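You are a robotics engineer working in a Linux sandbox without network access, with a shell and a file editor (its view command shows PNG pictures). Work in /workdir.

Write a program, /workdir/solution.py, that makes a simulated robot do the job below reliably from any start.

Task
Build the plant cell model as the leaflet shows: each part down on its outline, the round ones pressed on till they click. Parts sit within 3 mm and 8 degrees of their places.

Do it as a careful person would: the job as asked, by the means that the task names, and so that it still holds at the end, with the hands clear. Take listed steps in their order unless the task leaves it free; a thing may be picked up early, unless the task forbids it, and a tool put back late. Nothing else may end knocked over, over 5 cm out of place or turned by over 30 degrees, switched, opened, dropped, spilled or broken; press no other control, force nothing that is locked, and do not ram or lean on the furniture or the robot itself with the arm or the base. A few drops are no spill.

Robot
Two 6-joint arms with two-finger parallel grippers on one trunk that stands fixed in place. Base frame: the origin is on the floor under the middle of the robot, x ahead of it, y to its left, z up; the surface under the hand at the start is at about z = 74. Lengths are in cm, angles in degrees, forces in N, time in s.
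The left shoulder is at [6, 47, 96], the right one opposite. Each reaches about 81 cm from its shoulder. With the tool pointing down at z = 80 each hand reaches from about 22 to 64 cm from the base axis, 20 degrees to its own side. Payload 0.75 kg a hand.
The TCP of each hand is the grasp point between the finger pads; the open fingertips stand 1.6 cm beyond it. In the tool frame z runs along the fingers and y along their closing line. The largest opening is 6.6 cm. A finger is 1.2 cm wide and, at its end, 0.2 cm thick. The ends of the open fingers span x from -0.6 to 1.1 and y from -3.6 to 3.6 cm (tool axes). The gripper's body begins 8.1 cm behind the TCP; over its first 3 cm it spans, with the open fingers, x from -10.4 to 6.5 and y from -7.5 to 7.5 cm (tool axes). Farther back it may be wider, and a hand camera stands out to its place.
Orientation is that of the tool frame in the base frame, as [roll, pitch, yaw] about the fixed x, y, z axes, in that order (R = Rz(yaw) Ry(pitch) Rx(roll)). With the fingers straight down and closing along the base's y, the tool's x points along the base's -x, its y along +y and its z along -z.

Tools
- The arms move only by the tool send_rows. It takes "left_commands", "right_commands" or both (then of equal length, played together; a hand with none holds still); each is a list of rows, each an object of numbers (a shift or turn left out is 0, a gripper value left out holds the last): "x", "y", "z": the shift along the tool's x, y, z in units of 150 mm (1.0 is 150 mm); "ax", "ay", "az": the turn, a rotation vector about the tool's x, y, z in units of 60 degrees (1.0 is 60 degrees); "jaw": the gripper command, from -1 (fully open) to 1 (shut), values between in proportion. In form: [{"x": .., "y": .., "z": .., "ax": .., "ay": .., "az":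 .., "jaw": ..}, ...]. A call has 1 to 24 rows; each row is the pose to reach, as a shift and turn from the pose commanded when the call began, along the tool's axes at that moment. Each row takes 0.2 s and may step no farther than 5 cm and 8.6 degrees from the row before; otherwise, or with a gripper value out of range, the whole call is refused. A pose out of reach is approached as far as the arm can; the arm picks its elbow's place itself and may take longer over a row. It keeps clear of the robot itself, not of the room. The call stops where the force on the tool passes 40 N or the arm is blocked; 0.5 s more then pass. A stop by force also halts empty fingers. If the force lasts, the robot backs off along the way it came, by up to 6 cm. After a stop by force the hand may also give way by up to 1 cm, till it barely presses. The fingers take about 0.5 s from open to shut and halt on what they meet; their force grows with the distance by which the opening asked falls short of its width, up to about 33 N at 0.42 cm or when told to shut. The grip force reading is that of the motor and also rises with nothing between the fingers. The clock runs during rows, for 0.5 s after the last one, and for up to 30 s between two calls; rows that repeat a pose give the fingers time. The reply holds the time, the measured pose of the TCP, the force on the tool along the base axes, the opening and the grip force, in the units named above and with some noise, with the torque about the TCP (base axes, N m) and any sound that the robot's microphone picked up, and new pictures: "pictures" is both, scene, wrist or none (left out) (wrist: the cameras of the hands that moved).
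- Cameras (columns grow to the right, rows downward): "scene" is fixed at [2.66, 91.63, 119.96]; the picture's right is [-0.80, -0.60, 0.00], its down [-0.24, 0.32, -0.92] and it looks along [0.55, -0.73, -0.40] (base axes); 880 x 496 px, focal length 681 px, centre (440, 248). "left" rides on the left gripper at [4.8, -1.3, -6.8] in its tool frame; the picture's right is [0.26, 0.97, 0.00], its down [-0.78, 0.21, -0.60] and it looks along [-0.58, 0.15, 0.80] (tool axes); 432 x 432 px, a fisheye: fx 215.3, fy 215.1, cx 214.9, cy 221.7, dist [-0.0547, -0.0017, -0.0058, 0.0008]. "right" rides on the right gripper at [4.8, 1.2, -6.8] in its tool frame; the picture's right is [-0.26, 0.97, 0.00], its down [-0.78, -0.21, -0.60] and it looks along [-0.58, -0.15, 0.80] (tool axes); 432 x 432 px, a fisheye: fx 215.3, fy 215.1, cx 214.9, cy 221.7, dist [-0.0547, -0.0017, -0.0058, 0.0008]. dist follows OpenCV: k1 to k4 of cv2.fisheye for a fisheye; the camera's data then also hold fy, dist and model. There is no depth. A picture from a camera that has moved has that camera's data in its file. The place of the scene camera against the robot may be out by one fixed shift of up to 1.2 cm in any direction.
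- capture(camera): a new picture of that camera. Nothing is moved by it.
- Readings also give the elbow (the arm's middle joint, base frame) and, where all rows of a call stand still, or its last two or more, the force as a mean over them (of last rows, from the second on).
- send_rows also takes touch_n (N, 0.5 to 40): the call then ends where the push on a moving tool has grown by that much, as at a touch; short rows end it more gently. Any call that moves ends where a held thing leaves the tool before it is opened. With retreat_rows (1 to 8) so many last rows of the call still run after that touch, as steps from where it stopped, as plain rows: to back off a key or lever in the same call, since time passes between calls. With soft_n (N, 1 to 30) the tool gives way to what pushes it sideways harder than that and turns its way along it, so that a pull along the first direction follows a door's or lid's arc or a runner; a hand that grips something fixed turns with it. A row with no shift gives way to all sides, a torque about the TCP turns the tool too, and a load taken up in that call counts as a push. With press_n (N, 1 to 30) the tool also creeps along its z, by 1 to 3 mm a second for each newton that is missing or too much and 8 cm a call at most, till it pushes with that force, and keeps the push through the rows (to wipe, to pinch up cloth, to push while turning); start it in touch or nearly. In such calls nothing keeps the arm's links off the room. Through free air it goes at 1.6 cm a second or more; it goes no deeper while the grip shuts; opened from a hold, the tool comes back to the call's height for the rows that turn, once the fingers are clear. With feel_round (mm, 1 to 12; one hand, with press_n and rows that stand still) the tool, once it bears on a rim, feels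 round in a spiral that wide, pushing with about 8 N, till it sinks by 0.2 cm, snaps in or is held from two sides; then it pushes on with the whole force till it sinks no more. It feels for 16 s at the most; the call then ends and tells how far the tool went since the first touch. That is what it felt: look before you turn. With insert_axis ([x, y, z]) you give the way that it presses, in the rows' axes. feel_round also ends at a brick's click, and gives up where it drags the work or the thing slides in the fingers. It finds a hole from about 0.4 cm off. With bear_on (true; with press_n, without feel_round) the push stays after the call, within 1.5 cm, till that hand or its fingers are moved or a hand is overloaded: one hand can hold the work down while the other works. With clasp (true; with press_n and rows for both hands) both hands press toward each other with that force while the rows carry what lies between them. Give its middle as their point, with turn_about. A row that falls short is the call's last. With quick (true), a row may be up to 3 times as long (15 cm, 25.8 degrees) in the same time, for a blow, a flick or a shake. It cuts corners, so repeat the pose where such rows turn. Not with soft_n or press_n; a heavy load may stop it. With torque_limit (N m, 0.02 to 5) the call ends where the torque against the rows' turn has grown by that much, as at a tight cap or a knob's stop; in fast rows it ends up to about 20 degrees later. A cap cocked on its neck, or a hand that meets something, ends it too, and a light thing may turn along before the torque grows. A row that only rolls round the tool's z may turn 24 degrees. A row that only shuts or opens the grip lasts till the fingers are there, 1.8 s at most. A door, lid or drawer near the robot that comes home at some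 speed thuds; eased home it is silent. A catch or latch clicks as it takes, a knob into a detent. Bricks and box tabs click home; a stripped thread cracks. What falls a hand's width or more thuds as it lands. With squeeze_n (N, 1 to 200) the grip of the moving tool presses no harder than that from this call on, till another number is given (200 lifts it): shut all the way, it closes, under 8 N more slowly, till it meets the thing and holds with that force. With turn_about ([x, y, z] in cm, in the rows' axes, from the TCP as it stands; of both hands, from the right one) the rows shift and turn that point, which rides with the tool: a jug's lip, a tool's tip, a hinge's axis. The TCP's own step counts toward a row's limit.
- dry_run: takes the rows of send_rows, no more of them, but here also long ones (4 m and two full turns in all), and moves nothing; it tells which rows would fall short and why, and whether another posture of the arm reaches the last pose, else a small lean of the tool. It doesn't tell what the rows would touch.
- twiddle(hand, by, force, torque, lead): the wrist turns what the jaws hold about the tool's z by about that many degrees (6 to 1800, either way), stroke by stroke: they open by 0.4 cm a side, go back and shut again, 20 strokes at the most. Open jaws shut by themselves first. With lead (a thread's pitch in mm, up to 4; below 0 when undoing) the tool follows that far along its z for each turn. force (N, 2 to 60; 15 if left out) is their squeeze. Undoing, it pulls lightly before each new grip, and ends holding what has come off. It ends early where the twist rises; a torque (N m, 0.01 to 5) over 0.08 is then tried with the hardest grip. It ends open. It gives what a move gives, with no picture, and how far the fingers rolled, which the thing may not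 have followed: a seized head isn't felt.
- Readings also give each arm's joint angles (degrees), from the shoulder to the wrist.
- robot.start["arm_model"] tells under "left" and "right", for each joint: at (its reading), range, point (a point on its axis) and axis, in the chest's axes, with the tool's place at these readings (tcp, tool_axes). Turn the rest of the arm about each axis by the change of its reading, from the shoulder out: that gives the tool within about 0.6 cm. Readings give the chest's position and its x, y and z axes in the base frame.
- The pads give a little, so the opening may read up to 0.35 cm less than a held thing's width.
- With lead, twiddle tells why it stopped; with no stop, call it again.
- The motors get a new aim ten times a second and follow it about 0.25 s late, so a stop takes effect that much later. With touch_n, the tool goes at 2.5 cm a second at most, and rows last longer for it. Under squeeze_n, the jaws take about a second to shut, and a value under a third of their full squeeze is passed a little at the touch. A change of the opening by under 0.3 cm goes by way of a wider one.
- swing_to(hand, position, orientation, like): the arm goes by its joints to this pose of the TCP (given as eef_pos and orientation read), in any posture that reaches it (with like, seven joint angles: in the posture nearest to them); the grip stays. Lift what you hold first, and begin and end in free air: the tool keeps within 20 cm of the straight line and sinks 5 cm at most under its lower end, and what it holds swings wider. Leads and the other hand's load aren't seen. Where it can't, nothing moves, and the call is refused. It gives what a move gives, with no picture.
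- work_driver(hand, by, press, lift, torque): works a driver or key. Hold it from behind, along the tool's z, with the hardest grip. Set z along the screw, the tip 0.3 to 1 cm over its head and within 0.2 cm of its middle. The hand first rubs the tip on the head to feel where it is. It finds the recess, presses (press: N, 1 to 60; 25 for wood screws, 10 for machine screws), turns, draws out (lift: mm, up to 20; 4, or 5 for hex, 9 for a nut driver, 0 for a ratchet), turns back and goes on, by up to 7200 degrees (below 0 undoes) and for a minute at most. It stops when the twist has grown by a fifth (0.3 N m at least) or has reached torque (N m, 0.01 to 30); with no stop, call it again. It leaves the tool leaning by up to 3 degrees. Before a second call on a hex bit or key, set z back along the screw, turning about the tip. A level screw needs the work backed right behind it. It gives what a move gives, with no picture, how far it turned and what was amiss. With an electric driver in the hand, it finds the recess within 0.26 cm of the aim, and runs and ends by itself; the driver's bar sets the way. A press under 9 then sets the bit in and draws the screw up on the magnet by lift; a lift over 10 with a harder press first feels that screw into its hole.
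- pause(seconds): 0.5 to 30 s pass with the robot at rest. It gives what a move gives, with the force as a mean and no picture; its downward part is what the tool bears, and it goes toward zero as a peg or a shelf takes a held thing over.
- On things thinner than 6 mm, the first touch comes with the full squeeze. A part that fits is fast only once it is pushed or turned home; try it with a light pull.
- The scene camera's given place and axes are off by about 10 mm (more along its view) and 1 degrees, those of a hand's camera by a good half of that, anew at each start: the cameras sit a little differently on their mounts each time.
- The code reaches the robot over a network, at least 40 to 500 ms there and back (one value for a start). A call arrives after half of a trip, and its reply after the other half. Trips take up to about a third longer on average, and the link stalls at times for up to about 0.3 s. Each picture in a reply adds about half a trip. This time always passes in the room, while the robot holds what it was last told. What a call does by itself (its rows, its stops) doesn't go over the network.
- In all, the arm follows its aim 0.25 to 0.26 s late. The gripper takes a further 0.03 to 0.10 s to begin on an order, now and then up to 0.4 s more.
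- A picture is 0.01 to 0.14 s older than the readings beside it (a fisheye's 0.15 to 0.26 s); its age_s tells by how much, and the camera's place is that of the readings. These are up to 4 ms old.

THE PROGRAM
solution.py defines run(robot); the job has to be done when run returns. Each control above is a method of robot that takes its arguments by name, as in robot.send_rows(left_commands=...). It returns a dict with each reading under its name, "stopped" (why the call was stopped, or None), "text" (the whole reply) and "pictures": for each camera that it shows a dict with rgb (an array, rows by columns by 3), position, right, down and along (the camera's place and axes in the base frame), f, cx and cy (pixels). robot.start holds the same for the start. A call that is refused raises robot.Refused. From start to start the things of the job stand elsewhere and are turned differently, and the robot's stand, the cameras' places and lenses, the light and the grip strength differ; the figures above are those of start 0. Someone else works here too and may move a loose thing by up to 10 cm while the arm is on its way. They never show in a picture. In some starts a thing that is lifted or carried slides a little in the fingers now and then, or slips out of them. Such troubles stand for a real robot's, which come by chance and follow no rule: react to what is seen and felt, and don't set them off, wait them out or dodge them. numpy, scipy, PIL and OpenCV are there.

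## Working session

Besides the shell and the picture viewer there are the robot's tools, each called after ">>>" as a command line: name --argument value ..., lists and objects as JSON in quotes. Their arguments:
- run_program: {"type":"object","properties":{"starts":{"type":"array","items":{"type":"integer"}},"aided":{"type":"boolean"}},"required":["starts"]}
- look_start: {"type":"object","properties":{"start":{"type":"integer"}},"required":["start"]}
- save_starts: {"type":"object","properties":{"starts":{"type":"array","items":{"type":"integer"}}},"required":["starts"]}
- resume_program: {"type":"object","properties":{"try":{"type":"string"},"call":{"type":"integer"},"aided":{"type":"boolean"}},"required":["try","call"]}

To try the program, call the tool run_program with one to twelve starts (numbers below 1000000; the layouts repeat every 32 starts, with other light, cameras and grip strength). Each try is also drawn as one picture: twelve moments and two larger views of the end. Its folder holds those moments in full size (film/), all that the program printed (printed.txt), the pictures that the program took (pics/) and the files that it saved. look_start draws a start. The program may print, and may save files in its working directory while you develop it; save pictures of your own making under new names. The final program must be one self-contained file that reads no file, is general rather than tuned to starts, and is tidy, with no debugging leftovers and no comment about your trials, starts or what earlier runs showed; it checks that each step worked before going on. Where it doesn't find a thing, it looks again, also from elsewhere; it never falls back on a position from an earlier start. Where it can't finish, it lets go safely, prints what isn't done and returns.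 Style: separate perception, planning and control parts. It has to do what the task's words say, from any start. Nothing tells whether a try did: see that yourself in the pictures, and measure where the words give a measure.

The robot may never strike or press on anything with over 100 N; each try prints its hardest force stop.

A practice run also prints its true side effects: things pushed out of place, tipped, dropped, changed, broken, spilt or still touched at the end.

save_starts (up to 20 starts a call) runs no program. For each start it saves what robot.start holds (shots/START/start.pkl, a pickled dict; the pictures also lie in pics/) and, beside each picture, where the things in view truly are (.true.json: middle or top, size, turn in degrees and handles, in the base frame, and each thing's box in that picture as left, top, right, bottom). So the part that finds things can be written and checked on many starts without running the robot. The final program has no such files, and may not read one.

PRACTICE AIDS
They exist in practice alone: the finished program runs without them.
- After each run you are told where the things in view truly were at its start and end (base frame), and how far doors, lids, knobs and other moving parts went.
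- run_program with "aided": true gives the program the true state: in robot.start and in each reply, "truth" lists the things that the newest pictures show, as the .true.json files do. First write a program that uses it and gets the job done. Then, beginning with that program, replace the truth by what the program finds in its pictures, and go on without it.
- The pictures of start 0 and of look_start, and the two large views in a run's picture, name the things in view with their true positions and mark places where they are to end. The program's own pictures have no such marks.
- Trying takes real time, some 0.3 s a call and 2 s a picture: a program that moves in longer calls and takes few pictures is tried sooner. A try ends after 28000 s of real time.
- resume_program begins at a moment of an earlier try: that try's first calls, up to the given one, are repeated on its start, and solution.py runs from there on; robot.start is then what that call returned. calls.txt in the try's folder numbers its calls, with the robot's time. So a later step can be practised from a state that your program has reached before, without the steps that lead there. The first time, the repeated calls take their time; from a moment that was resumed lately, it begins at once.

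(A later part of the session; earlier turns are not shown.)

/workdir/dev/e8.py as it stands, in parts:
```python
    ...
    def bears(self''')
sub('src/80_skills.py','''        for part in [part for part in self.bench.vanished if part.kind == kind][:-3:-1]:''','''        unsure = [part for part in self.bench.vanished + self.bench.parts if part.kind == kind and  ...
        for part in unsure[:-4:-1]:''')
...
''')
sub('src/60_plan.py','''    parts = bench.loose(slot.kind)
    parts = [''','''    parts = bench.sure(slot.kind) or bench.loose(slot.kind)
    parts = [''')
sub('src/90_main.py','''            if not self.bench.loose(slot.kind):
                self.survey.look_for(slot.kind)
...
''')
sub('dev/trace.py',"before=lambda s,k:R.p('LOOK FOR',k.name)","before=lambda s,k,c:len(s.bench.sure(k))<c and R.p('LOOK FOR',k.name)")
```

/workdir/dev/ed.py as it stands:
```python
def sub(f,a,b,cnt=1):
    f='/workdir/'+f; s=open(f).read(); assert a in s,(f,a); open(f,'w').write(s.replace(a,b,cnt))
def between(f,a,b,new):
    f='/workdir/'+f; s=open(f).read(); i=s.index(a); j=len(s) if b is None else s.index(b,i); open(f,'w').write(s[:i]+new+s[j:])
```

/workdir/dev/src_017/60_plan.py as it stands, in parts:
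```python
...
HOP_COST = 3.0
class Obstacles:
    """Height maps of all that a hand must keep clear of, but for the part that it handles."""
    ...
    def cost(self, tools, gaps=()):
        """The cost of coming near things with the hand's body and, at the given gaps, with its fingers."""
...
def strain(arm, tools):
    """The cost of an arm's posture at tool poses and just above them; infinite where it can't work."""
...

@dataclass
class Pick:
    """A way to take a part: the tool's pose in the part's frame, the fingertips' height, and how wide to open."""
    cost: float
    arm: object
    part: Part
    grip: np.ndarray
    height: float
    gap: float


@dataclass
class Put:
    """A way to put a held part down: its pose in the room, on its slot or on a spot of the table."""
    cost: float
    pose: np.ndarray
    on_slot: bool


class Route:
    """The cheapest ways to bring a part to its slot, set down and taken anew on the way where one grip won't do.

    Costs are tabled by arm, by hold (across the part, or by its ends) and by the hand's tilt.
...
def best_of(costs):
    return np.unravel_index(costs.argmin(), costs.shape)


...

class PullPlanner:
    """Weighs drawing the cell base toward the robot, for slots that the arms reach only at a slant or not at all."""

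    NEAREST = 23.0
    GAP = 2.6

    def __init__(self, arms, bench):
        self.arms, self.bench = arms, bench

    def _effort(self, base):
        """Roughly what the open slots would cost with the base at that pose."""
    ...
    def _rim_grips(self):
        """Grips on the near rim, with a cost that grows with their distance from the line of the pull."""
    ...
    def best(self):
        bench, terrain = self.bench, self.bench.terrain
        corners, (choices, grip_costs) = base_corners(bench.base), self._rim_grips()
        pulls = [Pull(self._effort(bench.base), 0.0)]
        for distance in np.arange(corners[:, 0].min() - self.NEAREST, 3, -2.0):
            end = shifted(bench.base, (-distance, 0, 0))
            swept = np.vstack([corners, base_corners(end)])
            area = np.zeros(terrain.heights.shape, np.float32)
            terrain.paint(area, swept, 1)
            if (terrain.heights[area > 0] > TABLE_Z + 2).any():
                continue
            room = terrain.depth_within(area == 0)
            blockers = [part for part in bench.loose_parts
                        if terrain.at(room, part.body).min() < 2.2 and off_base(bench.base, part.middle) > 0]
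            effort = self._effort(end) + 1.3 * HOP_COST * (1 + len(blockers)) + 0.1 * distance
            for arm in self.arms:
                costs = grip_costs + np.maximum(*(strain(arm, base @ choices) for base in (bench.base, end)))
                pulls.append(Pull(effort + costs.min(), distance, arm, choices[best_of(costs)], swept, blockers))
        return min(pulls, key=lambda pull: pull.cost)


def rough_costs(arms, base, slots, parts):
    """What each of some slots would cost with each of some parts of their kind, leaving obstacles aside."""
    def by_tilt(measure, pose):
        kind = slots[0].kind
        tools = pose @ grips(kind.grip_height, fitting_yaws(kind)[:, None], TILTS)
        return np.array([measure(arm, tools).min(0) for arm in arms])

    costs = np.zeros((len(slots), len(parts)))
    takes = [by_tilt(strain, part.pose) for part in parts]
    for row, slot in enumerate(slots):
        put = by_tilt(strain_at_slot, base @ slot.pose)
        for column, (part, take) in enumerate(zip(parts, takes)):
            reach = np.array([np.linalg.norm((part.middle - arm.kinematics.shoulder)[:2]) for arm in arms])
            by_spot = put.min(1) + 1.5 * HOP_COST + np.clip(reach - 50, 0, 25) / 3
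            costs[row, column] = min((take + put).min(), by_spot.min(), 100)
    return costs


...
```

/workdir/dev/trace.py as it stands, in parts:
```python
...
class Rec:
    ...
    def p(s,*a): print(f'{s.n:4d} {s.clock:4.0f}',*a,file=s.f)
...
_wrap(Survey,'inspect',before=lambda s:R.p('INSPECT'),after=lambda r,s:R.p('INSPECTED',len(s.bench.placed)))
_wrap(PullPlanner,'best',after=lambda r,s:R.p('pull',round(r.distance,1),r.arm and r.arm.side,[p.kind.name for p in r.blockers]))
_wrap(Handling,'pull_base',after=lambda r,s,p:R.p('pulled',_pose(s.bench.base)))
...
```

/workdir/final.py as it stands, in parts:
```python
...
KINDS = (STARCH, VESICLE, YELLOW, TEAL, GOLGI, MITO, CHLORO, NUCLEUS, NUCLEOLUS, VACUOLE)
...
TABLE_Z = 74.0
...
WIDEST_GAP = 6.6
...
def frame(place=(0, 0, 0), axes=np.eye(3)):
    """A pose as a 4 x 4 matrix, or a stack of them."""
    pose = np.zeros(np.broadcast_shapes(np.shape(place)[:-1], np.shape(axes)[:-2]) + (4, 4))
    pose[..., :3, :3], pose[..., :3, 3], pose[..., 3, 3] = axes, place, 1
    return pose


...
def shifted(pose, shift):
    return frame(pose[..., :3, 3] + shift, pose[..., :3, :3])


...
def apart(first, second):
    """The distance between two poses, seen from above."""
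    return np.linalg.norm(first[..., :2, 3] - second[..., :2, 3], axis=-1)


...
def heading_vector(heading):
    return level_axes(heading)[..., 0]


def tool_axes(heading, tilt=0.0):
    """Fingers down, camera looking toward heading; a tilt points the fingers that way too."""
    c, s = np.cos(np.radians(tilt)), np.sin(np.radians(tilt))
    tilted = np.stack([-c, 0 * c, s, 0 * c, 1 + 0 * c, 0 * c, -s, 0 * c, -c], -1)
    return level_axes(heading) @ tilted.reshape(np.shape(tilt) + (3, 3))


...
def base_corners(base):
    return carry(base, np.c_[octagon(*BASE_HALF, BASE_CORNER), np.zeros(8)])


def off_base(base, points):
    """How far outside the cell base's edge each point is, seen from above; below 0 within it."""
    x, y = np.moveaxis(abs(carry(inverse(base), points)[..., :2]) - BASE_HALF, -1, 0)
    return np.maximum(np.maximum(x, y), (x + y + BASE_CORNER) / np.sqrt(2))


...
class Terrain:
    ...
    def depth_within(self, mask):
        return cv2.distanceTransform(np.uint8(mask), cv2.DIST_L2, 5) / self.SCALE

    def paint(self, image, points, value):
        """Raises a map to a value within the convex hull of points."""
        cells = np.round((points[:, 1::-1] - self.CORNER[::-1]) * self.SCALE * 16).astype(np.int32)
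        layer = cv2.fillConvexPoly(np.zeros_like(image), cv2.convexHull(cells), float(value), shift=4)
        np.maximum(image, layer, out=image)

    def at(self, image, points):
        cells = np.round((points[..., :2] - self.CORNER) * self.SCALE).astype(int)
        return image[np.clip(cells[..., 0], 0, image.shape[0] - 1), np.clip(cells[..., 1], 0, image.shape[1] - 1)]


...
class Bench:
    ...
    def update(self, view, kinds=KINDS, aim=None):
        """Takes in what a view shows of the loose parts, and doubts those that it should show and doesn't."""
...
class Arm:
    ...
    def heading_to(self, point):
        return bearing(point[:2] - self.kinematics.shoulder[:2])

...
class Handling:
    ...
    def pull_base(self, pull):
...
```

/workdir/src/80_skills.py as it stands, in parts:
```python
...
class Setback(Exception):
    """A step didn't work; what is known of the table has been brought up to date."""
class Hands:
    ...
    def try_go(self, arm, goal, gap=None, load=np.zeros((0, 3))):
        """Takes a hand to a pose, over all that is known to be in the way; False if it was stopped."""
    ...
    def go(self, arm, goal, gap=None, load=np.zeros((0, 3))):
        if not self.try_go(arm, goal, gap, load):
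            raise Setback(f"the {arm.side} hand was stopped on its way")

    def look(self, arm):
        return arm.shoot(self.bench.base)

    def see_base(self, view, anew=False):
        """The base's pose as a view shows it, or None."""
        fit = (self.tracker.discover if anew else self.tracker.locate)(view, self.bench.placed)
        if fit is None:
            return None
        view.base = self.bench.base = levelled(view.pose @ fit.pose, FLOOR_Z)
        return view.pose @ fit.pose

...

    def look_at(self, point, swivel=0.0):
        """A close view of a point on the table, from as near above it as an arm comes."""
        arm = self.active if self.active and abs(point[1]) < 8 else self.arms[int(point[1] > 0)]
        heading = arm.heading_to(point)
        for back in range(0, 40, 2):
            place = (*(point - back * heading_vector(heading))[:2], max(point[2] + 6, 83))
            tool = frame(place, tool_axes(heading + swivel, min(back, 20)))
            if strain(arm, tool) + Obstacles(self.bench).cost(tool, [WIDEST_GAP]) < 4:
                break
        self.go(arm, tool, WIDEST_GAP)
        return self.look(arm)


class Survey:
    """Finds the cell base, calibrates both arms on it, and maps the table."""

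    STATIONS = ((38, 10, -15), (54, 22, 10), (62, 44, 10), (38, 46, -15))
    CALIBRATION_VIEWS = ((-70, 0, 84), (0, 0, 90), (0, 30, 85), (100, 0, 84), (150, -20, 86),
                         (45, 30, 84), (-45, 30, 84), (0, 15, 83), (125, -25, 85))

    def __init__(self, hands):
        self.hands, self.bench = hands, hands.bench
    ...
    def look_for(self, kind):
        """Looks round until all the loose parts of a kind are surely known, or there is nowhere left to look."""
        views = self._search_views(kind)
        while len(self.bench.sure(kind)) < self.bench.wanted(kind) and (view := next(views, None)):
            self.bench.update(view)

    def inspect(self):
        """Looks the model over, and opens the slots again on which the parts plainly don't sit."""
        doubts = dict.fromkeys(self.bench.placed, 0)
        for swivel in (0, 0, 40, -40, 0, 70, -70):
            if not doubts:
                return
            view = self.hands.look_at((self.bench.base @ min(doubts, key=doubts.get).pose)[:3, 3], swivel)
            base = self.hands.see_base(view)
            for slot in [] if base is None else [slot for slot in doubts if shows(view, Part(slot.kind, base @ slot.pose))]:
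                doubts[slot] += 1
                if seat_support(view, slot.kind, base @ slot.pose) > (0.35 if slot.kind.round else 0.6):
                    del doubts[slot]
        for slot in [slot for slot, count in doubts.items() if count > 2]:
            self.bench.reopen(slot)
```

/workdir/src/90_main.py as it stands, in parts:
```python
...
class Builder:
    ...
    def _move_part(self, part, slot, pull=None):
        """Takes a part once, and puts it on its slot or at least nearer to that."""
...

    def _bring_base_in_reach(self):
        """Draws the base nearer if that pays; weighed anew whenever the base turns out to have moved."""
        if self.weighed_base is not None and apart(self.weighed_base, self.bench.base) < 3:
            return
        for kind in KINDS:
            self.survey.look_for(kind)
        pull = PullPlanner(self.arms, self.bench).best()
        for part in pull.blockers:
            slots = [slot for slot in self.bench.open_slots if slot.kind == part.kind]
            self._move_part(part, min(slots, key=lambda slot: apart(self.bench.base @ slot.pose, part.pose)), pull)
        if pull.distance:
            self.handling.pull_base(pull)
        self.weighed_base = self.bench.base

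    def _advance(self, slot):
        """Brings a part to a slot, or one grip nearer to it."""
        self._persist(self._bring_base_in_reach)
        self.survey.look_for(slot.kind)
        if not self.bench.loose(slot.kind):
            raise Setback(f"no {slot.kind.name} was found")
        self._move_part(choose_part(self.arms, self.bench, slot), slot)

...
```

```bash
cd /workdir; cat src/38_terrain.py src/32_base.py src/20_geom.py; cat dev/ed.py
```

```text
# ======================================================================
# Perception: the table
# ======================================================================

class Terrain:
    """A map of the table from above, without the kit: its heights, and where a part could be set down."""

    SCALE = 4.0
    CORNER = np.array([10.0, -80.0])
    SIZE = (85, 160)
    TRAY_HALF = np.array([12.5, 10.5, 0.0])
    TRAY_FLOOR, TRAY_RIM, TRAY_RIM_WIDTH = 0.6, 1.0, 0.8
    CLUTTER_SLOPE = 2.5

    def __init__(self, views, parts):
        x, y = (corner + np.arange(size * self.SCALE) / self.SCALE for corner, size in zip(self.CORNER, self.SIZE))
        self.points = np.stack(np.broadcast_arrays(x[:, None], y[None], TABLE_Z + 0.7), -1)
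        seen, wood, paleness = np.sum([self._survey(view) for view in views], axis=0, dtype=np.float32)
        loose, spanned = np.zeros((2, *seen.shape), np.float32)
        for part in parts:
            self.paint(loose, part.footprint(1.2), 1)
        self.paint(spanned, np.vstack([base_corners(views[-1].base)] + [part.footprint(3.0) for part in parts]), 1)
        beside_base = np.min([off_base(view.base, self.points) for view in views], axis=0)
        clutter = np.uint8((wood < 0.4 * seen) & (loose == 0) & (beside_base > 1.5))
        for operation, size in ((cv2.MORPH_OPEN, 5), (cv2.MORPH_CLOSE, 13)):
            clutter = cv2.morphologyEx(clutter, operation, np.ones((size, size)))
        self.heights = TABLE_Z + self.CLUTTER_SLOPE * self.depth_within(clutter)
        self.level = (spanned > 0) & (seen > 0) & (clutter == 0)
        paleness = np.where((wood > 0) & (clutter == 0) & (beside_base > 0), paleness / np.maximum(wood, 1), -0.05)
        for tray in self._trays(np.float32(paleness), 1 - loose, spanned):
            outside = self._off_tray(tray, self.points)
            rim = (outside < 0) & (outside > -self.TRAY_RIM_WIDTH)
            self.heights[outside < 0] = TABLE_Z + np.where(rim, self.TRAY_RIM, self.TRAY_FLOOR)[outside < 0]
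            self.level &= ~rim

    def _survey(self, view):
        """Which cells a view shows, which of them are wood, and how pale that wood is."""
        eye = view.pose[:3, 3]
        tint, seen = view.from_above(view.tint, self.points)
        seen &= np.linalg.norm(self.points[..., :2] - eye[:2], axis=-1) < 1.5 * (eye[2] - TABLE_Z)
        seen = cv2.erode(np.uint8(seen), np.ones((5, 5))) > 0
        tint = cv2.GaussianBlur(tint, (0, 0), 1.0)
        wood = seen & is_wood(tint)
        return seen, wood, wood * np.clip(tint @ (-1, 1, 0.15), -0.12, 0.15)

    def _off_tray(self, tray, points):
        return (abs(carry(inverse(tray), points)) - self.TRAY_HALF)[..., :2].max(-1)

    def _trays(self, paleness, valid, area):
        """The poses of the wooden trays, which are paler than the table, with their middles in an area."""
        patch = level_grid((0, 0), 18, 0, self.SCALE).transpose(1, 0, 2)
        yaws, contrasts = np.arange(-90, 90, 5), []
        for yaw in yaws:
            outside = self._off_tray(level_frame(0, 0, 0, yaw), patch)
            inner, outer = (cv2.filter2D(paleness * valid, -1, band) / (cv2.filter2D(valid, -1, band) + 1)
                            for band in (np.float32(abs(outside - half) < abs(half)) for half in (-1.5, 0.6)))
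            contrasts.append((inner - outer) * area)
        contrasts, trays = np.array(contrasts), []
        while contrasts.max() > 0.07:
            index, row, column = np.unravel_index(contrasts.argmax(), contrasts.shape)
            trays.append(level_frame(*self.points[row, column], yaws[index]))
            contrasts[:, np.linalg.norm(self.points - trays[-1][:3, 3], axis=-1) < 26] = 0
        return trays

    def depth_within(self, mask):
        return cv2.distanceTransform(np.uint8(mask), cv2.DIST_L2, 5) / self.SCALE

    def paint(self, image, points, value):
        """Raises a map to a value within the convex hull of points."""
        cells = np.round((points[:, 1::-1] - self.CORNER[::-1]) * self.SCALE * 16).astype(np.int32)
        layer = cv2.fillConvexPoly(np.zeros_like(image), cv2.convexHull(cells), float(value), shift=4)
        np.maximum(image, layer, out=image)

    def at(self, image, points):
        cells = np.round((points[..., :2] - self.CORNER) * self.SCALE).astype(int)
        return image[np.clip(cells[..., 0], 0, image.shape[0] - 1), np.clip(cells[..., 1], 0, image.shape[1] - 1)]
# ======================================================================
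# Perception: the cell base
# ======================================================================

class BaseTracker:
    """Finds the cell base's pose in a camera from its rim, its printed outlines and the parts that sit on it."""

    OUTER, INNER_TOP, INNER_FOOT = range(3)

    def __init__(self):
        points, tangents, inks, owners = [], [], [], []
        for number, slot in enumerate(SLOTS):
            if slot.z == 0:
                kind = slot.kind
                ring, along = oval(kind.length / 2 + 0.018, kind.width / 2 + 0.02, kind.power,
                                   int(6 * (kind.length + kind.width)))
                points.append(carry(slot.pose, ring))
                tangents.append(along @ slot.pose[:3, :3].T)
                inks += [self._ink_filter(kind.ink)] * len(ring)
                owners += [number] * len(ring)
        self.outline, self.outline_tangents = np.vstack(points), np.vstack(tangents)
        self.inks, self.owners = np.array(inks, np.float32), np.array(owners)
        self.outer = octagon(*BASE_HALF, BASE_CORNER)
        self.inner = octagon(BASE_HALF[0] - RIM_WIDTH, BASE_HALF[1] - RIM_WIDTH, BASE_CORNER - 0.586 * RIM_WIDTH)
        rim = []
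        for edge, (corners, z) in enumerate([(self.outer, RIM_HEIGHT), (self.inner, RIM_HEIGHT), (self.inner, 0)]):
            for a, b in zip(corners, np.roll(corners, -1, 0)):
                count = int(np.linalg.norm(b - a) * 1.5)
                rim += [[*(a + (b - a) * k / (count + 1)), z, *unit(b - a), 0, edge] for k in range(1, count + 1)]
        rim = np.array(rim)
        self.rim, self.rim_tangents, self.rim_edges = rim[:, :3], rim[:, 3:6], rim[:, 6]
        self.rim_outward = np.cross(self.rim_tangents, (0, 0, 1))

    @staticmethod
    def _ink_filter(ink):
        contrast = np.log(np.array(ink) + 8) - np.log(FLOOR_COLOUR + 8)
        weights = contrast - 0.84 * contrast.mean()
        return weights / (weights @ contrast)

    def _outline_edges(self, view, pose, reach, placed):
        eye = inverse(pose)[:3, 3]
        sharp = eye[2] / np.square(self.outline - eye).sum(1) * view.lens.focal[0] > 4.5
        pixels, normals = edge_normals(view.lens, pose, self.outline, self.outline_tangents)
        use = sharp & ~np.isin(self.owners, [SLOTS.index(slot) for slot in placed]) & view.is_clear(pixels)
        if not use.any():
            return Edges(self.outline[use], normals[use], pixels[use], np.zeros(0))
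        pixels, normals, side = pixels[use], normals[use], 9
        offsets = np.arange(-reach - 5, reach + 5.1, 0.5)
        values = profiles(view.log, pixels, normals, offsets)
        ink = gaussian_filter1d(np.einsum("nsc,nc->ns", values, self.inks[use]), 1.5, axis=1)
        rise, fall = (ink[:, side:-side] - other for other in (ink[:, :-2 * side], ink[:, 2 * side:]))
        index, rows = np.minimum(rise, fall).argmax(1), np.arange(len(pixels))
        flanks = np.minimum(values[rows, index], values[rows, index + 2 * side])
        seen = (np.minimum(rise, fall)[rows, index] > 0.2) & (flanks[:, 1] > np.log(60))
        found = pixels + (offsets[side] + 0.5 * peak_near(rise + fall, index))[:, None] * normals
        return Edges(self.outline[use], normals, found, 1.0 * seen)

    def _rim_edges(self, view, pose, reach):
        eye = inverse(pose)[:3, 3]
        within = ((eye - self.rim) * self.rim_outward).sum(1) < 0
        pixels, normals = edge_normals(view.lens, pose, self.rim, self.rim_tangents)
        outward = view.lens.pixels(carry(pose, self.rim + 0.01 * self.rim_outward)) - pixels
        normals *= np.sign((outward * normals).sum(1))[:, None]
        use = np.where(self.rim_edges == self.INNER_TOP, ~within, within) & view.is_clear(pixels)
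        if not use.any():
            return Edges(self.rim[use], normals[use], pixels[use], np.zeros(0))
        pixels, normals, side = pixels[use], normals[use], 7
        outer = (self.rim_edges[use] == self.OUTER)[:, None]
        offsets = np.arange(-reach - 5, reach + 5.1, 0.5)
        values = profiles(view.rgb, pixels, normals, offsets)
        step = gaussian_filter1d(np.where(outer, values[..., 0] - 0.8 * values[..., 1], -values[..., 0]), 2, 1, 1)
        before, after = np.roll(values, side, 1), np.roll(values, -side, 1)
        green, other = np.where(outer[..., None], before, after), np.where(outer[..., None], after, before)
        warmth = other[..., 0] / (other[..., 1] + 1)
        fits = ((green[..., 1] > 1.05 * green[..., 0]) & (green[..., 1] > 1.25 * green[..., 2]) & (other[..., 0] > 60)
                & np.where(outer, warmth > 1.12, (abs(warmth - 1) < 0.13) & (other[..., 0] > 1.5 * green[..., 0])))
        index = (step * fits)[:, side:-side].argmax(1) + side
        seen = (step * fits)[np.arange(len(index)), index] > 1.5
        found = pixels + (offsets[0] + 0.5 * peak_near(step, index))[:, None] * normals
        return Edges(self.rim[use], normals, found, 0.5 * seen)

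    @staticmethod
    def _part_edges(view, pose, reach, slot):
        edges = SHAPES[slot.kind].measure(view, pose @ slot.pose, reach, above=0.6)
        share = np.clip(8 / np.linalg.norm((pose @ slot.pose)[:3, 3]), 0.25, 1) ** 2
        step = 1 if share > 0.5 else 2 if share > 0.2 else 4
        return Edges(carry(slot.pose, edges.points[::step]), edges.normals[::step], edges.found[::step],
                     0.4 * edges.weights[::step])

    def fit(self, view, guess, placed, rough=False):
        """Refines a guess of the base's pose in the camera; placed lists the slots that hold their parts."""
        pose = guess
        for reach in (30, 20, 12, 7, 4, 3, 2) if rough else (10, 6, 4, 3, 2):
            groups = [self._rim_edges(view, pose, reach)]
            groups += [self._outline_edges(view, pose, min(reach, 7), placed)] if reach <= 10 else []
            groups += [self._part_edges(view, pose, reach, slot) for slot in placed if reach <= 4]
            pose, hits = fit_edges(view.lens, pose, Edges.join(groups), max(reach, 3) / 3.5, guess, (2, 2, 1, 4, 4, 8))
        return Fit(pose, int(hits.sum()), len(hits))

    def search(self, view, middle):
        """Rough level poses of the base within 32 cm of middle, from its pale floor in a green rim."""
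        scale, half = 2.0, 52.0
        top, seen = view.from_above(view.rgb, level_grid(middle, half, FLOOR_Z, scale))
        red, green, blue = np.moveaxis(top + 1, -1, 0)
        pale = seen & (abs(red / green - 1) < 0.12) & (blue / green > 0.5) & (blue / green < 0.8) & (green > 90)
        rim = seen & (green > 1.2 * red) & (green > 1.3 * blue)
        other = seen & ~pale & ~rim
        best = (-np.inf,)
        for yaw in range(0, 180, 5):
            masks = []
            for corners in (self.inner, self.outer * 1.03, self.outer * 1.15):
                masks.append(np.zeros((85, 85), np.float32))
                polygon = corners @ turn((0, 0, yaw))[:2, :2].T * scale + 42
                cv2.fillConvexPoly(masks[-1], np.round(polygon * 16).astype(np.int32), 1.0, shift=4)
            floor, wall, outside = masks[0], masks[1] - masks[0], masks[2] - masks[1]
            score = sum(cv2.matchTemplate(mask.astype(np.float32), gain, cv2.TM_CCORR) for mask, gain in
                        ((pale, floor - wall - 2 * outside), (rim, 3 * wall), (other, -0.5 * floor - wall)))
            _, value, _, place = cv2.minMaxLoc(score)
            best = max(best, (value, yaw, place))
        x, y = np.asarray(middle[:2]) + (np.array(best[2]) + 42) / scale - half
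        return [level_frame(x, y, FLOOR_Z, best[1] + flip) for flip in (0, 180)]

    def discover(self, view, placed):
        """The base's fit wherever a view shows it plainly enough to tell which way round it lies, or None."""
        guesses = inverse(view.pose) @ self.search(view, view.base[:3, 3])
        worse, fit = sorted((self.fit(view, guess, placed, True) for guess in guesses), key=lambda fit: fit.hits)
        return fit if fit.support > 0.55 and fit.hits > max(worse.hits + 25, 80) else None

    def locate(self, view, placed):
        """The base's fit in a view: near where it was, or else wherever the view shows it; None if it doesn't."""
        for rough in (False, True):
            fit = self.fit(view, inverse(view.pose) @ view.base, placed, rough)
            if fit.support > 0.62 and fit.hits > 60:
                return self.fit(view, fit.pose, placed)
        return self.discover(view, placed)
# ======================================================================
# Geometry
# ======================================================================

def turn(vector):
    """Rotation matrix of a rotation vector in degrees."""
    return cv2.Rodrigues(np.radians(np.asarray(vector, float)))[0]


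def turn_of(matrix):
    """Rotation vector, in degrees, of a rotation matrix."""
    return Rotation.from_matrix(matrix[:3, :3]).as_rotvec(degrees=True)


def frame(place=(0, 0, 0), axes=np.eye(3)):
    """A pose as a 4 x 4 matrix, or a stack of them."""
    pose = np.zeros(np.broadcast_shapes(np.shape(place)[:-1], np.shape(axes)[:-2]) + (4, 4))
    pose[..., :3, :3], pose[..., :3, 3], pose[..., 3, 3] = axes, place, 1
    return pose


def level_axes(yaw):
    c, s = np.cos(np.radians(yaw)), np.sin(np.radians(yaw))
    return np.stack([c, -s, 0 * c, s, c, 0 * c, 0 * c, 0 * c, 1 + 0 * c], -1).reshape(np.shape(yaw) + (3, 3))


def level_frame(x, y, z, yaw):
    return frame((x, y, z), level_axes(yaw))


def levelled(pose, z):
    return level_frame(*pose[:2, 3], z, yaw_of(pose))


def twist(step):
    """Pose of six numbers: a shift and a rotation vector."""
    return frame(step[:3], turn(step[3:]))


def twist_of(pose):
    return np.r_[pose[:3, 3], turn_of(pose)]


def inverse(pose):
    axes = np.swapaxes(pose[..., :3, :3], -1, -2)
    return frame(-(axes @ pose[..., :3, 3:])[..., 0], axes)


def carry(pose, points):
    return np.asarray(points, float) @ pose[:3, :3].T + pose[:3, 3]


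def shifted(pose, shift):
    return frame(pose[..., :3, 3] + shift, pose[..., :3, :3])


def raised(pose, height):
    return shifted(pose, (0, 0, height))


def apart(first, second):
    """The distance between two poses, seen from above."""
    return np.linalg.norm(first[..., :2, 3] - second[..., :2, 3], axis=-1)


def unit(vectors):
    return vectors / (np.linalg.norm(vectors, axis=-1, keepdims=True) + 1e-12)


def wrap(angle, period=360.0):
    return (angle + period / 2) % period - period / 2


def bearing(vector):
    return np.degrees(np.arctan2(vector[1], vector[0]))


def yaw_of(pose):
    return bearing(pose[:2, 0])


def lean_of(pose):
    return np.degrees(np.arccos(np.clip(pose[..., 2, 2], -1, 1)))


def heading_vector(heading):
    return level_axes(heading)[..., 0]


def tool_axes(heading, tilt=0.0):
    """Fingers down, camera looking toward heading; a tilt points the fingers that way too."""
    c, s = np.cos(np.radians(tilt)), np.sin(np.radians(tilt))
    tilted = np.stack([-c, 0 * c, s, 0 * c, 1 + 0 * c, 0 * c, -s, 0 * c, -c], -1)
    return level_axes(heading) @ tilted.reshape(np.shape(tilt) + (3, 3))


def heading_of(tool):
    return np.degrees(np.arctan2(-tool[..., 0, 1], tool[..., 1, 1]))


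def tilt_of(tool):
    return 180 - lean_of(tool)


def oval(half_length, half_width, power, count):
    """Evenly spaced points and unit tangents of a superellipse, counter-clockwise."""
    angle = np.linspace(0, 2 * np.pi, 720, endpoint=False)
    c, s = np.cos(angle), np.sin(angle)
    radius = (abs(c) ** power + abs(s) ** power) ** (-1 / power)
    points = np.c_[half_length * radius * c, half_width * radius * s, 0 * c]
    along = np.r_[0, np.cumsum(np.linalg.norm(np.diff(points, axis=0), axis=1))]
    index = np.searchsorted(along, np.linspace(0, along[-1], count, endpoint=False))
    return points[index], unit(points[(index + 1) % 720] - points[index - 1])


def octagon(half_length, half_width, corner):
    a, b, c = half_length, half_width, corner
    return np.array([[a, b - c], [a - c, b], [c - a, b], [-a, b - c],
                     [-a, c - b], [c - a, -b], [a - c, -b], [a, c - b]])


def lattice(reach, step, axes):
    """Shifts on a grid spanned by the given axes."""
    steps = np.arange(-round(reach / step), round(reach / step) + 1) * step
    return np.stack(np.meshgrid(*[steps] * len(axes)), -1).reshape(-1, len(axes)) @ np.asarray(axes, float)


def base_corners(base):
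    return carry(base, np.c_[octagon(*BASE_HALF, BASE_CORNER), np.zeros(8)])


def off_base(base, points):
    """How far outside the cell base's edge each point is, seen from above; below 0 within it."""
    x, y = np.moveaxis(abs(carry(inverse(base), points)[..., :2]) - BASE_HALF, -1, 0)
    return np.maximum(np.maximum(x, y), (x + y + BASE_CORNER) / np.sqrt(2))


def sub(f,a,b,cnt=1):
    f='/workdir/'+f; s=open(f).read(); assert a in s,(f,a); open(f,'w').write(s.replace(a,b,cnt))
def between(f,a,b,new):
    f='/workdir/'+f; s=open(f).read(); i=s.index(a); j=len(s) if b is None else s.index(b,i); open(f,'w').write(s[:i]+new+s[j:])
```

```bash
cd /workdir/dev; cp -r ../src src_019; python3 - <<'E'
from ed import *
between('src/80_skills.py','    def look_at(self, point','class Survey','''    def look_at(self, point, swivel=0.0):
        """A close view of a point on the table, from as near above it as an arm comes."""
        arm = self.active if self.active and abs(point[1]) < 8 else self.arms[int(point[1] > 0)]
        heading, backs = arm.heading_to(point), np.arange(-10, 40, 2)
        places = np.r_[point[:2], max(point[2] + 6, 83)] - backs[:, None] * heading_vector(heading)
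        tools = frame(places, tool_axes(heading + swivel, np.minimum(backs, 20)))
        costs = np.maximum(strain(arm, tools) + Obstacles(self.bench).cost(tools, [WIDEST_GAP]), 4)
        if costs.min() < 12:
            self.try_go(arm, tools[np.argmin(costs + 0.01 * abs(backs - 0.5))], WIDEST_GAP)
        return self.look(arm)


''')
sub('src/80_skills.py','''    def inspect(self):''','''    def look_over(self, pull):
        """Looks for parts on the strip of table over which the cell base is to be drawn."""
        self.hands.go(pull.arm, frame((38, self.bench.base[1, 3], 92), tool_axes(0, -15)))
        view = self.hands.look(pull.arm)
        self.hands.see_base(view)
        self.bench.update(view)

    def inspect(self):''')
between('src/60_plan.py','''@dataclass
class Pull:''','class PullPlanner','''@dataclass
class Pull:
    """A way to draw the cell base nearer by its rim; grip is the tool's pose in the base's frame."""
    distance: float
    swept: np.ndarray = None
    cost: float = 0.0
    arm: object = None
    grip: np.ndarray = None

    def room(self, terrain):
        """How far each cell of the map is from the ground that the base sweeps."""
        area = np.zeros_like(terrain.heights)
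        terrain.paint(area, self.swept, 1)
        return terrain.depth_within(area == 0)

    def blockers(self, bench):
        room = self.room(bench.terrain)
        return [part for part in bench.loose_parts
                if bench.terrain.at(room, part.body).min() < 2.2 and off_base(bench.base, part.middle) > 0]


''')
between('src/60_plan.py','''        pulls = [Pull(self._effort''','def rough_costs','''        pulls = [Pull(0.0, cost=self._effort(bench.base))]
        for distance in np.arange(corners[:, 0].min() - self.NEAREST, 3, -2.0):
            end = shifted(bench.base, (-distance, 0, 0))
            pull = Pull(distance, np.vstack([corners, base_corners(end)]))
            if (terrain.heights[pull.room(terrain) == 0] > TABLE_Z + 2).any():
                continue
            effort = self._effort(end) + 1.3 * HOP_COST * (1 + len(pull.blockers(bench))) + 0.1 * distance
            for arm in self.arms:
                costs = grip_costs + np.maximum(*(strain(arm, base @ choices) for base in (bench.base, end)))
                pulls.append(replace(pull, cost=effort + costs.min(), arm=arm, grip=choices[best_of(costs)]))
        return min(pulls, key=lambda pull: pull.cost)


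''')
between('src/90_main.py','    def _bring_base_in_reach','    def _advance','''    def _clear_way(self, pull):
        """Sets aside the parts that the base would push along."""
        for _ in range(self.TRIES):
            for part in pull.blockers(self.bench):
                slots = [slot for slot in self.bench.open_slots if slot.kind == part.kind]
                self._move_part(part, min(slots, key=lambda slot: apart(self.bench.base @ slot.pose, part.pose)), pull)
            self.survey.look_over(pull)
            if not pull.blockers(self.bench):
                return
        raise Setback("the way for the cell base didn't get clear")

    def _bring_base_in_reach(self):
        """Draws the base nearer if that pays; weighed anew whenever the base turns out to have moved."""
        if self.weighed_base is not None and apart(self.weighed_base, self.bench.base) < 3:
            return
        for kind in KINDS:
            self.survey.look_for(kind)
        pull = PullPlanner(self.arms, self.bench).best()
        if pull.distance:
            self._clear_way(pull)
            self.handling.pull_base(pull)
        self.weighed_base = self.bench.base

''')
sub('dev/trace.py',"[p.kind.name for p in r.blockers]","[p.kind.name for p in (r.blockers(s.bench) if r.distance else [])]")
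E
grep -n "pull\." ../src/*.py
```

```text
../src/60_plan.py:143:        self.goal = shifted(bench.base, (-pull.distance if pull else 0, 0, 0)) @ slot.pose
../src/60_plan.py:171:        return self.obstacles.free_spots(self.kind.length / 2, self.pull.swept if self.pull else None)
../src/60_plan.py:286:        """Grips on the near rim, with a cost that grows with their distance from the line of the pull."""
../src/60_plan.py:307:            if (terrain.heights[pull.room(terrain) == 0] > TABLE_Z + 2).any():
../src/60_plan.py:309:            effort = self._effort(end) + 1.3 * HOP_COST * (1 + len(pull.blockers(bench))) + 0.1 * distance
../src/60_plan.py:313:        return min(pulls, key=lambda pull: pull.cost)
../src/80_skills.py:166:        self.hands.go(pull.arm, frame((38, self.bench.base[1, 3], 92), tool_axes(0, -15)))
../src/80_skills.py:167:        view = self.hands.look(pull.arm)
../src/85_handling.py:154:        arm, start = pull.arm, self.bench.base
../src/85_handling.py:155:        self.hands.go(arm, raised(start @ pull.grip, self.ABOVE), PullPlanner.GAP)
../src/85_handling.py:159:        arm.move(raised(base @ pull.grip, 2), free=True)
../src/85_handling.py:160:        arm.move(base @ pull.grip, step=0.7)
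../src/85_handling.py:164:            arm.move(shifted(arm.tool, (-pull.distance, 0, 0)), step=1.0)
../src/85_handling.py:169:        if self.hands.find_base(arm)[0, 3] > start[0, 3] - pull.distance + 3:
../src/90_main.py:50:            for part in pull.blockers(self.bench):
../src/90_main.py:54:            if not pull.blockers(self.bench):
../src/90_main.py:65:        if pull.distance:
```

```bash
cd /workdir/dev; python3 - <<'E'
from ed import *
between('src/60_plan.py','''@dataclass
class Pull:''','class PullPlanner','''@dataclass
class Pull:
    """A way to draw the cell base nearer by its rim; grip is the tool's pose in the base's frame."""
    start: np.ndarray
    distance: float
    cost: float = 0.0
    arm: object = None
    grip: np.ndarray = None

    @property
    def end(self):
        return shifted(self.start, (-self.distance, 0, 0))

    @property
    def swept(self):
        return np.vstack([base_corners(self.start), base_corners(self.end)])

    def room(self, terrain):
        """How far each cell of the map is from the ground that the base sweeps."""
        area = np.zeros_like(terrain.heights)
        terrain.paint(area, self.swept, 1)
        return terrain.depth_within(area == 0)

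    def blockers(self, bench):
        room = self.room(bench.terrain)
        return [part for part in bench.loose_parts
                if bench.terrain.at(room, part.body).min() < 1.8 and off_base(self.start, part.middle) > 0]


''')
between('src/60_plan.py','''        corners, (choices, grip_costs)''','def rough_costs','''        choices, grip_costs = self._rim_grips()
        pulls = [Pull(bench.base, 0.0, self._effort(bench.base))]
        for distance in np.arange(base_corners(bench.base)[:, 0].min() - self.NEAREST, 3, -2.0):
            pull = Pull(bench.base, distance)
            if (terrain.heights[pull.room(terrain) == 0] > TABLE_Z + 2).any():
                continue
            effort = self._effort(pull.end) + 1.3 * HOP_COST * (1 + len(pull.blockers(bench))) + 0.1 * distance
            for arm in self.arms:
                costs = grip_costs + np.maximum(*(strain(arm, base @ choices) for base in (pull.start, pull.end)))
                pulls.append(replace(pull, cost=effort + costs.min(), arm=arm, grip=choices[best_of(costs)]))
        return min(pulls, key=lambda pull: pull.cost)


''')
sub('src/60_plan.py',"self.goal = shifted(bench.base, (-pull.distance if pull else 0, 0, 0)) @ slot.pose","self.goal = (pull.end if pull else bench.base) @ slot.pose")
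sub('src/85_handling.py',"arm, start = pull.arm, self.bench.base","arm, start = pull.arm, pull.start")
sub('src/85_handling.py',"> start[0, 3] - pull.distance + 3:","> pull.end[0, 3] + 3:")
sub('src/80_skills.py',"frame((38, self.bench.base[1, 3], 92)","frame((38, pull.start[1, 3], 92)")
sub('src/80_skills.py','''        self.hands.see_base(view)
        self.bench.update(view)

    def inspect''','''        self.hands.see_base(view)
        self.bench.update(view)
        if apart(self.bench.base, pull.start) > 1.5:
            raise Setback("the cell base has moved")

    def inspect''')
E
cd ..; ./mk.sh; sed -n 1,40p dev/q1.py; cat dev/t13.py | head -40
```

```text
2454 solution.py
from show import *
st=pickle.load(open('/workdir/shots/0/start.pkl','rb'))
class FA:
    def __init__(s,h): s.side=h; s.kinematics=Kinematics(st['arm_model'][h],np.array(st['chest position'])); s.tool=np.eye(4)
arms=[FA('left'),FA('right')]
k=arms[0].kinematics; q=np.array([20,-10,100,25,70,-40.]); assert abs(k.inverse(k.forward(q))-q).max()<.05,k.inverse(k.forward(q))
TT=pickle.load(open('terr.pkl','rb'))
def mkbench(s):
    th={}
    for c in('scene','left','right'):
        for t in json.load(open(f'/workdir/shots/{s}/pics/000_{c}.true.json'))['things']: th[(t['name'],tuple(t['centre']))]=t
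    B=[t for t in th.values() if 'base' in t['name']][0]; base=level_frame(*B['centre'][:2],76,B['yaw'])
    parts=[Part(k,level_frame(*t['centre'][:2],t['foot_top_z'][0],t['yaw'])) for t in th.values() for k in KINDS if k.name in t['name']]
    T=Terrain.__new__(Terrain); x,y=(c+np.arange(z*4)/4 for c,z in zip(T.CORNER,T.SIZE)); T.points=np.stack(np.broadcast_arrays(x[:,None],y[None],74.7),-1)
    if s in TT: T.heights,T.level=TT[s][:2]
    else:
        T.heights=np.full(T.points.shape[:2],74,np.float32); sp=np.zeros_like(T.heights); T.paint(sp,np.vstack([base_corners(base)]+[p.footprint(3) for p in parts]),1); T.level=sp>0
    return Bench(base,T,parts)
def hd(T): return f"h{bearing(-T[:2,0]):.0f}t{tilt_of(T):.0f}"
def bring(b,slot,part,pull=None):
    out=''
    for n in range(5):
        r=Route(arms,b,slot,part,pull); p=r.pick(part)
        if p.cost==np.inf: return out+' FAIL'
        T=part.pose@p.grip; p.arm.tool=T; sk=wrap(bearing(-p.grip[:2,0]),180)*(not slot.kind.round)
        held=inverse(p.grip)
        held=inverse(frame(axes=level_axes(-wrap(sk,90)*(abs(wrap(sk,90))<44)-sk*(abs(abs(sk)-45)<1)))@p.grip)
        u=r.put(p.arm,held); out+=f"{p.arm.side[0]}{tilt_of(T):.0f}"+(f"s{sk:.0f}" if abs(sk)>1 else '')+f"[{p.cost:.0f}]"
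        if u.cost==np.inf: return out+' FAILPUT'
        if u.on_slot: b.parts.remove(part); b.placed.append(slot); return out
        part.pose=levelled(u.pose,b.ground(u.pose[:3,3])); out+=f">({u.pose[0,3]:.0f},{u.pose[1,3]:.0f},{lean_of(u.pose):.0f})"
        if pull: return out
    return out+' LOOP'
if __name__=='__main__':
  for s in map(int,sys.argv[1:]):
    t0=time.time(); b=mkbench(s); pl=PullPlanner(arms,b).best(); out=[]
    for p in pl.blockers: out.append('clear '+p.kind.name[:4]+':'+bring(b,[x for x in SLOTS if x.kind==p.kind][0],p,pl))
    print(s,'far',np.sort([min(np.linalg.norm((p.middle-a.kinematics.shoulder)[:2]) for a in arms) for p in mkbench(s).parts])[-2:],'pull',round(pl.distance),round(pl.cost),pl.arm and (pl.arm.side,hd(b.base@pl.grip),(b.base@pl.grip)[:3,3]-b.base[:3,3]),*out); b.base=shifted(b.base,(-pl.distance,0,0))
    print('   ',*[x for x in [sl.kind.name[:4]+':'+bring(b,sl,choose_part(arms,b,sl)) for sl in SLOTS if b.loose(sl.kind)] if not x.endswith(('[0]','[1]')) or '>' in x],round(time.time()-t0))
# survey quality on recorded tours: per run, weakest true sighting and strongest false one
from t11 import *
from multiprocessing import Pool
def one(run):
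    D=getrec(run); es=[e for e in D['views'] if e['by'][0]=='_tour' and e['by'][1]!='<genexpr>'][:8]
    vals={h:[e for e in D['views'] if e['h']==h][-1]['values'] for h in('right','left')}
    base=[e for e in D['views'] if e['by'][0] not in('_tour','_calibrate','_calibrate_arm')][0]['base']
    b=Bench(base); truth={}
    for e in es:
        e['values']=vals[e['h']]; e['base']=base; b.update(rview(D,e))
        for t in e['truth']:
            if not any(np.hypot(*np.subtract(t['centre'][:2],c))<1 for c in truth.setdefault(t['name'],[])): truth[t['name']].append(t['centre'][:2])
    T=[];F=[]
    for p in b.parts:
        ok=any(p.kind.name in n and np.hypot(*(p.middle[:2]-c))<2.5 for n,cs in truth.items() for c in cs)
        (T if ok else F).append((round(p.sureness,2),p.kind.name[:5],*np.round(p.middle[:2]).astype(int).tolist()))
    f=lambda L:' '.join(f'{s:.2f}{k}({x},{y})' for s,k,x,y in L)
    return f"{run[4:]} n={len(T)} weak: {f([t for t in sorted(T) if t[0]<.85])} | false: {f([t for t in sorted(F)[::-1] if t[0]>.42 or t[2]<70])}"
if __name__=='__main__':
    with Pool(2) as P:
        for r in P.imap(one,sys.argv[1:]): print(r,flush=True)
```

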